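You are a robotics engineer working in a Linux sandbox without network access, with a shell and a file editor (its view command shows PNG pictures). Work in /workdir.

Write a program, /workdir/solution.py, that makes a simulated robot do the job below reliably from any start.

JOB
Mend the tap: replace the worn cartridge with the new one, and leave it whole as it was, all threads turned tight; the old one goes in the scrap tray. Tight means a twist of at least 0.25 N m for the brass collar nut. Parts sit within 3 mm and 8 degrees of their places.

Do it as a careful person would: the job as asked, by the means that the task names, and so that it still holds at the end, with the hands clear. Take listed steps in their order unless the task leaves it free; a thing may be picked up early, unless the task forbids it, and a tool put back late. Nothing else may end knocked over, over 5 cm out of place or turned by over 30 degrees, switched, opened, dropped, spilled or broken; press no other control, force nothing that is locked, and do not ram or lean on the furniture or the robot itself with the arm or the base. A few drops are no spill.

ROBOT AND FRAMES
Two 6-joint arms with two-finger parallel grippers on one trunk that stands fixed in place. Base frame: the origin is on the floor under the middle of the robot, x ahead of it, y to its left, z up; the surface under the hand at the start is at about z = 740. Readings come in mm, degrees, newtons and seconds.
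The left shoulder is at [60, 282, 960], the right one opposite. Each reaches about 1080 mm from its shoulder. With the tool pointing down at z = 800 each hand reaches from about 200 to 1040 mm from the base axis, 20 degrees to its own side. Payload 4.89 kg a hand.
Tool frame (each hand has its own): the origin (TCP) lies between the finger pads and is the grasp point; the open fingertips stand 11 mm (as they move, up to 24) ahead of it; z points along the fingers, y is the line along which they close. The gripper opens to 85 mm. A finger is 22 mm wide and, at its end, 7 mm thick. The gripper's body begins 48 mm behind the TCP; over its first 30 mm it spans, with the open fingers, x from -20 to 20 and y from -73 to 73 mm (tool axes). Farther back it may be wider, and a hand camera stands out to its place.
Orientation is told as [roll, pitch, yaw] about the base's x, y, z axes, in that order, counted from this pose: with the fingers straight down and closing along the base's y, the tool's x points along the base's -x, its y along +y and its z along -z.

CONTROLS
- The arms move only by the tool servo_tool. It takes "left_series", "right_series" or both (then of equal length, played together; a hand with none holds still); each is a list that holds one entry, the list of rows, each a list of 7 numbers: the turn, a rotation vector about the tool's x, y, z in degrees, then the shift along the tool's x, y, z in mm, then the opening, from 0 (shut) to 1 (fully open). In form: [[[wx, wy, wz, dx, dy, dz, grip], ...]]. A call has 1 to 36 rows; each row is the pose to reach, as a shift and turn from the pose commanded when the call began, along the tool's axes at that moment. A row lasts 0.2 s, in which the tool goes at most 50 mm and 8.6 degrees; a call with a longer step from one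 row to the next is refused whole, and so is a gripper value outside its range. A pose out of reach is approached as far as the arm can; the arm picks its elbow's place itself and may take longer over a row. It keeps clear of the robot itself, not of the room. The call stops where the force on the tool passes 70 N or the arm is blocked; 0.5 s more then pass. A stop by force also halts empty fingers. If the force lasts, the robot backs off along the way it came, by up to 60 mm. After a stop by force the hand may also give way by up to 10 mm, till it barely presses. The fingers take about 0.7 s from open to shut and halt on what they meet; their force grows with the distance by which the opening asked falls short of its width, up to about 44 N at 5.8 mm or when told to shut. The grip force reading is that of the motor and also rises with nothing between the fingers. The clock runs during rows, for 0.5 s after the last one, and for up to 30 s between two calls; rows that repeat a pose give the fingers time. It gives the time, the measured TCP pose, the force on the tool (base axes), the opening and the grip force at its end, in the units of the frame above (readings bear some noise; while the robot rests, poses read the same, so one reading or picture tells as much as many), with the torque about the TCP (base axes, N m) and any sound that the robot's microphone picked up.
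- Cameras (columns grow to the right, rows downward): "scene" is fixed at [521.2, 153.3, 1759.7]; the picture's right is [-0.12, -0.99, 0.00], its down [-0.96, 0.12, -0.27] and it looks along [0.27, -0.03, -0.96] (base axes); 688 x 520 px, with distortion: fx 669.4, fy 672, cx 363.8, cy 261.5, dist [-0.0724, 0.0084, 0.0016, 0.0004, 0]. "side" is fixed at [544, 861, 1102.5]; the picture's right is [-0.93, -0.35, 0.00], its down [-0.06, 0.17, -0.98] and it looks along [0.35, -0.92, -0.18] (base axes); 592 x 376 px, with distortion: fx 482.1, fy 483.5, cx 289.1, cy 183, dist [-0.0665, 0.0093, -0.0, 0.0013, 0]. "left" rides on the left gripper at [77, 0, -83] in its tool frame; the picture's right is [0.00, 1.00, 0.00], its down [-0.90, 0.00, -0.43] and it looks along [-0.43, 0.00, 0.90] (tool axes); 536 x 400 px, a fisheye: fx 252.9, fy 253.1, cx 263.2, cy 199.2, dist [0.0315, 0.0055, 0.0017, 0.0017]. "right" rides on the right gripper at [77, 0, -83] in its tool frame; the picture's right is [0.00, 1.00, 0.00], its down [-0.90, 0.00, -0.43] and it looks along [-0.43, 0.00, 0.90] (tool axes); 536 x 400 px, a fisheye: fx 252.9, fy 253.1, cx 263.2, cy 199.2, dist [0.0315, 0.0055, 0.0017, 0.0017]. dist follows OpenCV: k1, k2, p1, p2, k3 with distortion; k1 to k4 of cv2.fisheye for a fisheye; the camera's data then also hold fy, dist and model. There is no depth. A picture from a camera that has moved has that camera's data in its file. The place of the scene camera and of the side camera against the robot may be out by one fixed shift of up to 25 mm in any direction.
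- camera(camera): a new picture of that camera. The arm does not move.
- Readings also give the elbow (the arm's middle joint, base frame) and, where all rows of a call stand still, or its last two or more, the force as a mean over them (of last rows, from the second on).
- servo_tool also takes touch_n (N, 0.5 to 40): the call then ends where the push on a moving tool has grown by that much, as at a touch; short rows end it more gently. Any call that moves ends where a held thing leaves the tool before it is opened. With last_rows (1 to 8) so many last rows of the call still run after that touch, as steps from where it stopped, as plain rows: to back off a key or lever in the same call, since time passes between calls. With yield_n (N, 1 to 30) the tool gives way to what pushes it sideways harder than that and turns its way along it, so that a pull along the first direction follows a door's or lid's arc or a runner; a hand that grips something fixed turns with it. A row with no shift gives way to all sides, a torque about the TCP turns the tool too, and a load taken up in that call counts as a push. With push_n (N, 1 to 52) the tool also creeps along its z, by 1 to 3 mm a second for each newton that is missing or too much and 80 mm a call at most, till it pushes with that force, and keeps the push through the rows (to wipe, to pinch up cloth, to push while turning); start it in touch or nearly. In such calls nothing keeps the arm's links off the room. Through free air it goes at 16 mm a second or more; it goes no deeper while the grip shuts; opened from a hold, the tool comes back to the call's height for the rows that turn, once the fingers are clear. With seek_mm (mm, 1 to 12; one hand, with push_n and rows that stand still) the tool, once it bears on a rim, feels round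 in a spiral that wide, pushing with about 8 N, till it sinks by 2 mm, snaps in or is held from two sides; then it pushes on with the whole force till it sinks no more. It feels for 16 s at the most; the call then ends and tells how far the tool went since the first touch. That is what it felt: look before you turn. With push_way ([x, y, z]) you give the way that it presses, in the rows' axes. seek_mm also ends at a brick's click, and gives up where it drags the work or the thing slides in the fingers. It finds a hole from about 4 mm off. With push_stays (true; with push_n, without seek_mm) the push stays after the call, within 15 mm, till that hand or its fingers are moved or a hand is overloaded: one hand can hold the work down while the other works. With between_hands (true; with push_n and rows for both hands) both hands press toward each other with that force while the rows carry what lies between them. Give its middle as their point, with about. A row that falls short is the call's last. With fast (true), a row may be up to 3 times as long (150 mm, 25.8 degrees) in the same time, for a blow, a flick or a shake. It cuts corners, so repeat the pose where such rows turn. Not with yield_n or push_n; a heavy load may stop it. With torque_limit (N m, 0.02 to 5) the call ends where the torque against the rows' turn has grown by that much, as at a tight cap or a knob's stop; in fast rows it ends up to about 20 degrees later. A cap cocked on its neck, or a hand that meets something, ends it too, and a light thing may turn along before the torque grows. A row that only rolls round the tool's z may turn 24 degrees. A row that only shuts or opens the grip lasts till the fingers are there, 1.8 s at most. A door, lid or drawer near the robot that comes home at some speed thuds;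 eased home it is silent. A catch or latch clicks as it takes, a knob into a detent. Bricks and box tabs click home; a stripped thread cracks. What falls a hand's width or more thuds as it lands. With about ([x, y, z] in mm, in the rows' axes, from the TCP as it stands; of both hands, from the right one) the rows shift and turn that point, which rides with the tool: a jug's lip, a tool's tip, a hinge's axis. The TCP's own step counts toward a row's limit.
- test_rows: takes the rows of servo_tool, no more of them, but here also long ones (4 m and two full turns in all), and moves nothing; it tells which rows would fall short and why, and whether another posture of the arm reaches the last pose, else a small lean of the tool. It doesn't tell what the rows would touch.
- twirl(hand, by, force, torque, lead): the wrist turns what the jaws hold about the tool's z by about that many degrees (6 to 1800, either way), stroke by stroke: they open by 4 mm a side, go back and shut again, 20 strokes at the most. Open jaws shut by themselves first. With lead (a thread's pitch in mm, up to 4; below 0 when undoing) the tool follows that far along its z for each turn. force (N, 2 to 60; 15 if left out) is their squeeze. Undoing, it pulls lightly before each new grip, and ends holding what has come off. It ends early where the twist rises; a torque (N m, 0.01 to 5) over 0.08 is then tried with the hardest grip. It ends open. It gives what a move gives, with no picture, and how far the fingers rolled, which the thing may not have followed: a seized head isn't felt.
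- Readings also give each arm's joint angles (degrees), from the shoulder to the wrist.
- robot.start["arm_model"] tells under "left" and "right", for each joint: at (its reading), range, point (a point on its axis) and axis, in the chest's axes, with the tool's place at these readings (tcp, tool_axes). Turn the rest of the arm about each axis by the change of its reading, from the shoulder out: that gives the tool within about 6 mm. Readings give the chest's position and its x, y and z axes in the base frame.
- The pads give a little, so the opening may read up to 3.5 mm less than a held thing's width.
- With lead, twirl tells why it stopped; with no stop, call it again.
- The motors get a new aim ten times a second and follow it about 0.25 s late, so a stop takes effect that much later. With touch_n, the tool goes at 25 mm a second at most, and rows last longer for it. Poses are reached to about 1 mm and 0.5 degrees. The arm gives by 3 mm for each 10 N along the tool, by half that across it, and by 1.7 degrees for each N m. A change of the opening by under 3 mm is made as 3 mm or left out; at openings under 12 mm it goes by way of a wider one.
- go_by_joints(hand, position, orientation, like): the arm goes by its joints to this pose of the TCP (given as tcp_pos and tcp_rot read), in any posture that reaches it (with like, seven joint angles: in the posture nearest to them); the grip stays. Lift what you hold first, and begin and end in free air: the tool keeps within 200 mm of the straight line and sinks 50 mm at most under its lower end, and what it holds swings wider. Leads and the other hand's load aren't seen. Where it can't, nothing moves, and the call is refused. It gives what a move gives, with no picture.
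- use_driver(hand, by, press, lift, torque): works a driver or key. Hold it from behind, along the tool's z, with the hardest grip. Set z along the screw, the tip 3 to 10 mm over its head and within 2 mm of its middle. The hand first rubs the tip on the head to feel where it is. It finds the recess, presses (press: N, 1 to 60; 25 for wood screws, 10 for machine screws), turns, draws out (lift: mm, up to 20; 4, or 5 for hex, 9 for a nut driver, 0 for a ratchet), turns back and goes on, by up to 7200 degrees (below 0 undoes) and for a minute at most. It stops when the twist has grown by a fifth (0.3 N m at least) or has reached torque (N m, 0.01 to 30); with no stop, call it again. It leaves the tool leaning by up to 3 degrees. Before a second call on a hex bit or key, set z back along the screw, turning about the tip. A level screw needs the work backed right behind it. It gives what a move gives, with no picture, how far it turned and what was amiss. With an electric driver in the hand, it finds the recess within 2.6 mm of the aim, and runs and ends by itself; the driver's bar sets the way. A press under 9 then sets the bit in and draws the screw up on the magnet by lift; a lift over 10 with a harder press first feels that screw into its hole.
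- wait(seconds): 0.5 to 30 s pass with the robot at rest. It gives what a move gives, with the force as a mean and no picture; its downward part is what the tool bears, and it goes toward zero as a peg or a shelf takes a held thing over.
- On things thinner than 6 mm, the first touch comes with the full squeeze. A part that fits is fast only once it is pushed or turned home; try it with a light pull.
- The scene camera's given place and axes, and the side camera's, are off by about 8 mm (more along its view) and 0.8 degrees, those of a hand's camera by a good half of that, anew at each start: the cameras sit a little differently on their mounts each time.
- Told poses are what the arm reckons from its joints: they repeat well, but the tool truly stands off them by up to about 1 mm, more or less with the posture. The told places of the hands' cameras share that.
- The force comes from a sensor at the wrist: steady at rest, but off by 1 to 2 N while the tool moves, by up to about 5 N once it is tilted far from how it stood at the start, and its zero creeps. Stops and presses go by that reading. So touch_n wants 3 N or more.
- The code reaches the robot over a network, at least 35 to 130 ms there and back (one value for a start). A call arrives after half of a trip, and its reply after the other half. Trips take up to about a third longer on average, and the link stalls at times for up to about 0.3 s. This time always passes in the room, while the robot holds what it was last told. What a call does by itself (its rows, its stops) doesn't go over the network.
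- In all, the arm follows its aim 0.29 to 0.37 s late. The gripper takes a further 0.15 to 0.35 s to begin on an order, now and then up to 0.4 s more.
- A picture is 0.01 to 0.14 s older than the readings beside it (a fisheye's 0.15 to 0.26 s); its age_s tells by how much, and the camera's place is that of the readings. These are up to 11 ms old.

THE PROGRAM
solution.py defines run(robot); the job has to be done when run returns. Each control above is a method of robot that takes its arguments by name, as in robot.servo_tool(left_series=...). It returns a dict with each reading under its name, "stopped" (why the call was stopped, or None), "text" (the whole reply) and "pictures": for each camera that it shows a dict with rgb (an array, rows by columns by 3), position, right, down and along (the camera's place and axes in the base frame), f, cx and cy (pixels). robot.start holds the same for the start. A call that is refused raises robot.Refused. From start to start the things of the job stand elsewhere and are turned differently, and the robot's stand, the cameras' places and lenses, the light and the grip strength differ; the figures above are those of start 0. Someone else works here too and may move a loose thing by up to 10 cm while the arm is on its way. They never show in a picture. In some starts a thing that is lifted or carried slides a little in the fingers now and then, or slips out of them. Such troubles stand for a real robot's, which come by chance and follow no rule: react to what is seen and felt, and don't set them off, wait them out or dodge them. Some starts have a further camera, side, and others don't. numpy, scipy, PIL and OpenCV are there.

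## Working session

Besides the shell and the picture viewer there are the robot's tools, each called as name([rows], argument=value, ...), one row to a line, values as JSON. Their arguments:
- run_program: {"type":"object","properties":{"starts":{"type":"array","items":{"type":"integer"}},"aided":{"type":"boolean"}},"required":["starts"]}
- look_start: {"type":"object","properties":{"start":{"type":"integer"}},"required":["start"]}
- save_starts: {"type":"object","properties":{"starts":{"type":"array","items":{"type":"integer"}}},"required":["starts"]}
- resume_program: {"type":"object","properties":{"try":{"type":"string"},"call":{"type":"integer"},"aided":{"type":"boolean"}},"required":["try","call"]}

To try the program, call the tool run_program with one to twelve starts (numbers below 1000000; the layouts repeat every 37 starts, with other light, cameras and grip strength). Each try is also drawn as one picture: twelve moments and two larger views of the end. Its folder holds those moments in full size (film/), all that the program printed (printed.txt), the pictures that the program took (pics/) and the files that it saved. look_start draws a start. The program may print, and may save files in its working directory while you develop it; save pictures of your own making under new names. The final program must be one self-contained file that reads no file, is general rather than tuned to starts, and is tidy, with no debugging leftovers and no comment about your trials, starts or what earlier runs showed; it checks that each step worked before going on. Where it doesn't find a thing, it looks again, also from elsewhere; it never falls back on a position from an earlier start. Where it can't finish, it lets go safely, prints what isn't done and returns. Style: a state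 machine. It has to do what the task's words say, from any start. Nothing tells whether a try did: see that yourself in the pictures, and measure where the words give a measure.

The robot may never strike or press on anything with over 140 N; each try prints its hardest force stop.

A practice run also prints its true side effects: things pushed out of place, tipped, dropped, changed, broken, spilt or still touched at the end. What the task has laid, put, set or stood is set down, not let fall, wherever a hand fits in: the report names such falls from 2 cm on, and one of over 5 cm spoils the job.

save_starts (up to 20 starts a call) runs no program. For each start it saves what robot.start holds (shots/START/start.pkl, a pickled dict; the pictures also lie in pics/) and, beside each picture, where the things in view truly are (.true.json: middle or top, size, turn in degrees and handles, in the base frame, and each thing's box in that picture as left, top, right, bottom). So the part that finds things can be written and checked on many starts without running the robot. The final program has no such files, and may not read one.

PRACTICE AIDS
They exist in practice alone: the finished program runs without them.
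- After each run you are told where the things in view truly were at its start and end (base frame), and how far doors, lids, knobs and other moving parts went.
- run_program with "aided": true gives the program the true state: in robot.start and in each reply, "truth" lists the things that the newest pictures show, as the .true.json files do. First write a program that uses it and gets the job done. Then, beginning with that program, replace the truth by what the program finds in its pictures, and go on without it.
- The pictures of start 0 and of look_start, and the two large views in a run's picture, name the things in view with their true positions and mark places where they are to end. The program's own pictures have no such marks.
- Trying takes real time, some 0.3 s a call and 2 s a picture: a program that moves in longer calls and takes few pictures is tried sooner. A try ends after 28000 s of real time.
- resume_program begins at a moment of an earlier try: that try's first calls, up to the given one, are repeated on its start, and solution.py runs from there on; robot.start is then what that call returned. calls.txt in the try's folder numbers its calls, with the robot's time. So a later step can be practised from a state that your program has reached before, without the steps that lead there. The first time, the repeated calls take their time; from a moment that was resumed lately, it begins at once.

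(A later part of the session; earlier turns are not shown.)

View /workdir/tmp/m.png

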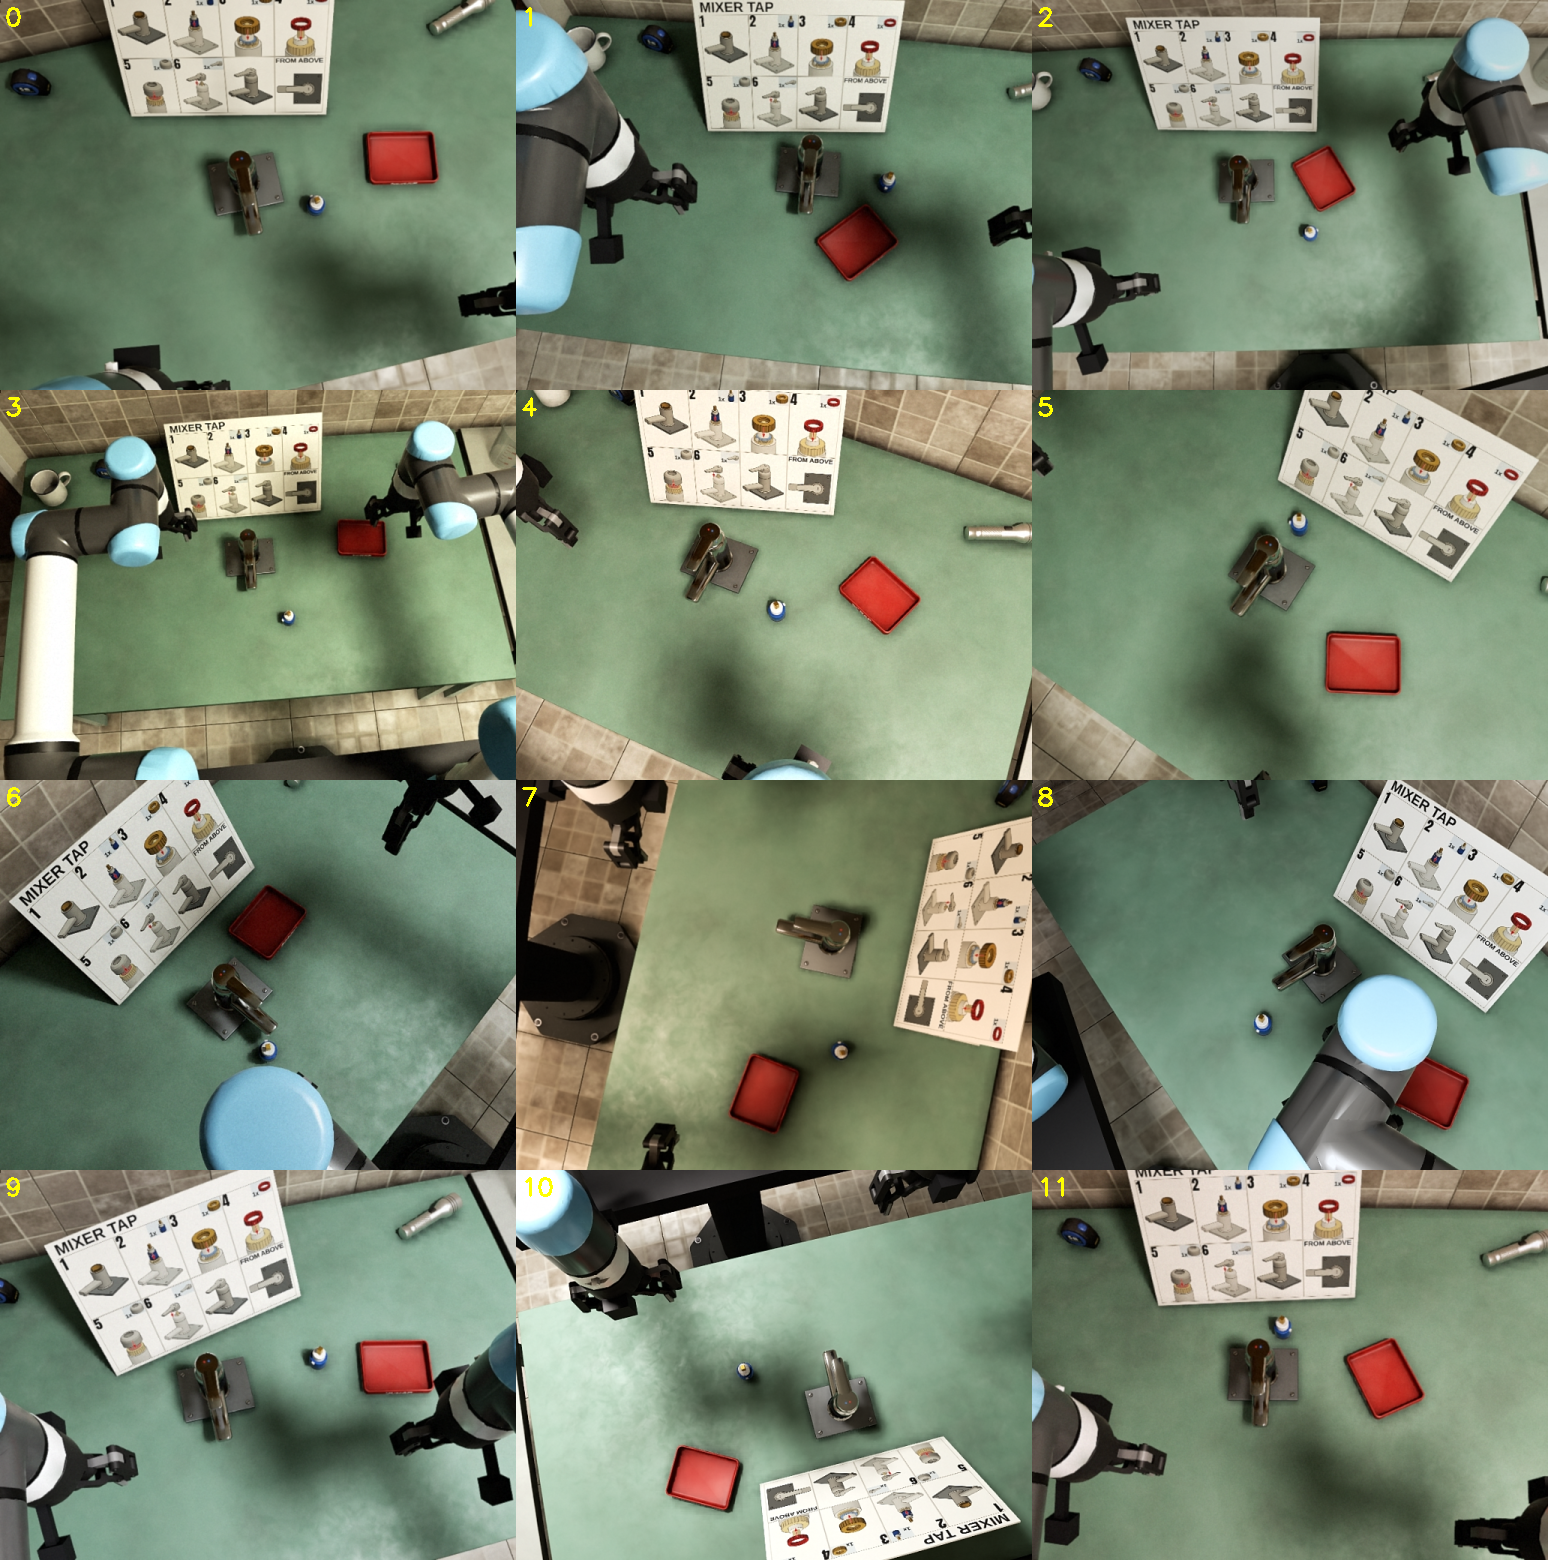

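```bash
cd /workdir; cat > lib0.py <<'EOF'
import math, time, json, pickle
import numpy as np, cv2
from scipy.spatial.transform import Rotation as Rot
R0 = np.diag([-1.0, 1.0, -1.0])
def ori(roll=0, pitch=0, yaw=0):
    return Rot.from_euler('xyz', [roll, pitch, yaw], degrees=True).as_matrix() @ R0
def rpy(R):
    return Rot.from_matrix(R @ R0.T).as_euler('xyz', degrees=True)
class Arm:
    def __init__(s, robot, side, st):
        s.r = robot; s.side = side; s.grip = 1.0; s.upd(st)
        if s.width < 80: s.grip = 0.0
    def upd(s, o):
        s.o = o; k = s.side
        if k+'_tcp_pos' not in o: return o
        s.p = np.array(o[k+'_tcp_pos'], float); s.R = ori(*o[k+'_tcp_rot'])
        s.F = np.array(o[k+'_ft_force'], float); s.T = np.array(o[k+'_torque'], float)
        s.width = o[k+'_width']; s.q = o[k+'_joint angles']; s.ff = o[k+'_finger_force']
        return o
    def log(s, tag=''):
        print(tag, 't=%.1f' % s.o['time'], s.side, 'p', s.p.round(1), 'rpy', rpy(s.R).round(1), 'F', s.F.round(1), 'T', s.T.round(2), 'w', s.width, 'ff', s.ff, 'q7', s.q[-1], 'stop:', s.o.get('stopped'), s.o.get('sound', ''))
    def rows(s, rows, **kw):
        return s.upd(s.r.servo_tool(**{s.side+'_series': [[[float(x) for x in r] for r in rows]]}, **kw))
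    def move(s, p=None, R=None, grip=None, step=40.0, turn=8.0, hold=0, **kw):
        p = s.p if p is None else np.array(p, float); R = s.R if R is None else R
        if grip is not None: s.grip = grip
        while True:
            d = s.R.T @ (p - s.p); w = Rot.from_matrix(s.R.T @ R).as_rotvec(degrees=True)
            n = max(1, math.ceil(np.linalg.norm(d)/step), math.ceil(np.linalg.norm(w)/turn))
            m = min(n, 36-hold)
            rows = [[*(w*i/n), *(d*i/n), s.grip] for i in range(1, m+1)]
            if m == n: rows += [rows[-1]]*hold
            o = s.rows(rows, **kw)
            if m == n or o['stopped']: return o
    def setgrip(s, g, n=2):
        s.grip = g
        return s.rows([[0,0,0,0,0,0,g]]*n)
    def pic(s, name=None, cam=None):
        o = s.r.camera(camera=cam or s.side); p = o['pictures'][cam or s.side]
        if name:
            pickle.dump(dict(pic=p, p=s.p, R=s.R, truth=o.get('truth')), open(name+'.pkl', 'wb'))
            cv2.imwrite(name+'.png', p['rgb'][..., ::-1])
        return p
CAM = np.array([77, 0, -83.0]); ALONG = np.array([-0.4315, 0, 0.9021])
def view_pose(target, dist, elev, yaw):
    """tool pose such that camera looks at target from dist, elevation elev (90=straight down)"""
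    R = ori(0, 0, yaw) @ Rot.from_euler('y', -((90-elev) - 25.56), degrees=True).as_matrix()
    c = np.array(target, float) - dist * (R @ ALONG)
    return c - R @ CAM, R
def thing(truth, name):
    ts = truth['things'] if isinstance(truth, dict) else truth
    for t in ts:
        if name in t['name']: return t
EOF
cat > exp1.py <<'EOF'
def run(robot):
    st = robot.start
    print(st.get('truth'))
    L = Arm(robot, 'left', st); Rr = Arm(robot, 'right', st)
    tap = np.array([840,199,844.]); cart = np.array([776,62,775.])
    for i,(tg,d,el,yaw) in enumerate([([1000,300,930],200,35,5),([1010,140,930],200,35,5),([960,300,840],200,50,5),([970,140,840],200,50,5),(tap,200,45,7),(tap,200,64,7),(tap,200,90,7),(tap,200,30,-70),(tap,200,30,70)]):
        p,R = view_pose(tg,d,el,yaw)
        print(i,p,rpy(R))
        L.move([p[0],p[1],max(p[2],1000)],R); L.move(p,R,hold=1); L.log(); L.pic('v%d'%i)
        L.move([p[0],p[1],max(p[2],1000)],R)
    print(L.o['text']); print(L.o.keys())
    L.move([500,400,1050],ori())
    for i,(tg,d,el,yaw) in enumerate([(cart,170,64,0),(cart,170,90,0),(cart,170,40,0),(cart,170,40,60),(cart,170,40,120)]):
        p,R = view_pose(tg,d,el,yaw)
        Rr.move([p[0],p[1],max(p[2],950)],R); Rr.move(p,R,hold=1); Rr.log(); Rr.pic('c%d'%i)
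        Rr.move([p[0],p[1],max(p[2],950)],R)
EOF
python3 - <<'EOF'
exec(open('/workdir/lib0.py').read())
for el in (90,64.44,30):
    p,R=view_pose([840,199,844],200,el,0); print(p,rpy(R),R@ALONG)
for tg,d,el,yaw in [([1000,300,930],200,35,5),([960,300,840],200,50,5),([840,199,844],200,30,-70),([776,62,775],170,40,0)]:
    print(view_pose(tg,d,el,yaw)[0])
import json,glob
for f in glob.glob('/workdir/shots/17/pics/*true.json'): print(open(f).read())
EOF
```

```text
[873.64260215 199.         935.89843155] [ 0.   25.56  0.  ] [ 5.43046586e-05  0.00000000e+00 -9.99988328e-01]
[830.7  199.   941.42] [0. 0. 0.] [ 0.4315  0.     -0.9021]
[777.23492479 199.         919.08456388] [  0.   -34.44   0.  ] [ 0.86604245  0.         -0.49994714]
[ 944.23084489  295.12083115 1010.2691812 ]
[926.82726972 297.09776216 932.02333064]
[818.53307998 257.97987802 919.08456388]
[750.20887726  62.         840.56074635]
{"time_s": 0.0, "things": [{"name": "new cartridge", "centre": [690.0, 50.0, 775.0], "size": [35.0, 38.0, 70.0], "yaw": -178.0, "tilt": 0, "foot_top_z": [740.0, 810.0], "box": [317, 247, 336, 286]}, {"name": "chrome dome cover", "centre": [719.0, 192.0, 844.0], "size": [54.0, 54.0, 32.0], "yaw": -80.0, "tilt": 0, "foot_top_z": [828.0, 860.0], "box": [242, 245, 275, 269]}, {"name": "chrome tap lever", "centre": [688.0, 187.0, 875.0], "size": [44.0, 107.0, 29.0], "yaw": -80.0, "tilt": 0, "foot_top_z": [861.0, 890.0], "box": [244, 227, 304, 250]}, {"name": "scrap tray inside", "top": [791.0, -97.0, 744.0], "size": [128.0, 98.0], "yaw": -68.0}, {"name": "tap leaflet", "centre": [930.0, 248.0, 873.0], "size": [420.0, 193.0, 265.0], "yaw": -85.0, "tilt": 0, "foot_top_z": [740.0, 1005.0], "box": [23, 118, 276, 346]}]}
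{"time_s": 0.0, "things": [{"name": "new cartridge", "centre": [690.0, 50.0, 775.0], "size": [35.0, 38.0, 70.0], "yaw": -178.0, "tilt": 0, "foot_top_z": [740.0, 810.0], "box": [368, 279, 393, 310]}, {"name": "chrome dome cover", "centre": [719.0, 192.0, 844.0], "size": [54.0, 54.0, 32.0], "yaw": -80.0, "tilt": 0, "foot_top_z": [828.0, 860.0], "box": [258, 267, 298, 304]}, {"name": "chrome tap lever", "centre": [688.0, 187.0, 875.0], "size": [44.0, 107.0, 29.0], "yaw": -80.0, "tilt": 0, "foot_top_z": [861.0, 890.0], "box": [258, 256, 307, 329]}, {"name": "scrap tray inside", "top": [791.0, -97.0, 744.0], "size": [128.0, 98.0], "yaw": -68.0}, {"name": "tap leaflet", "centre": [930.0, 248.0, 873.0], "size": [420.0, 193.0, 265.0], "yaw": -85.0, "tilt": 0, "foot_top_z": [740.0, 1005.0], "box": [15, 21, 364, 290]}]}
{"time_s": 0.0, "things": [{"name": "new cartridge", "centre": [690.0, 50.0, 775.0], "size": [35.0, 38.0, 70.0], "yaw": -178.0, "tilt": 0, "foot_top_z": [740.0, 810.0], "box": [336, 189, 357, 215]}, {"name": "chrome dome cover", "centre": [719.0, 192.0, 844.0], "size": [54.0, 54.0, 32.0], "yaw": -80.0, "tilt": 0, "foot_top_z": [828.0, 860.0], "box": [404, 215, 427, 245]}, {"name": "chrome tap lever", "centre": [688.0, 187.0, 875.0], "size": [44.0, 107.0, 29.0], "yaw": -80.0, "tilt": 0, "foot_top_z": [861.0, 890.0], "box": [414, 202, 442, 252]}, {"name": "scrap tray inside", "top": [791.0, -97.0, 744.0], "size": [128.0, 98.0], "yaw": -68.0}, {"name": "tap leaflet", "centre": [930.0, 248.0, 873.0], "size": [420.0, 193.0, 265.0], "yaw": -85.0, "tilt": 0, "foot_top_z": [740.0, 1005.0], "box": [315, 232, 514, 388]}]}
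{"time_s": 0.0, "things": [{"name": "new cartridge", "centre": [690.0, 50.0, 775.0], "size": [35.0, 38.0, 70.0], "yaw": -178.0, "tilt": 0, "foot_top_z": [740.0, 810.0], "box": [103, 144, 130, 167]}, {"name": "chrome dome cover", "centre": [719.0, 192.0, 844.0], "size": [54.0, 54.0, 32.0], "yaw": -80.0, "tilt": 0, "foot_top_z": [828.0, 860.0], "box": [160, 163, 186, 198]}, {"name": "chrome tap lever", "centre": [688.0, 187.0, 875.0], "size": [44.0, 107.0, 29.0], "yaw": -80.0, "tilt": 0, "foot_top_z": [861.0, 890.0], "box": [135, 137, 178, 204]}, {"name": "scrap tray inside", "top": [791.0, -97.0, 744.0], "size": [128.0, 98.0], "yaw": -68.0}, {"name": "tap leaflet", "centre": [930.0, 248.0, 873.0], "size": [420.0, 193.0, 265.0], "yaw": -85.0, "tilt": 0, "foot_top_z": [740.0, 1005.0], "box": [90, 206, 334, 364]}]}
```

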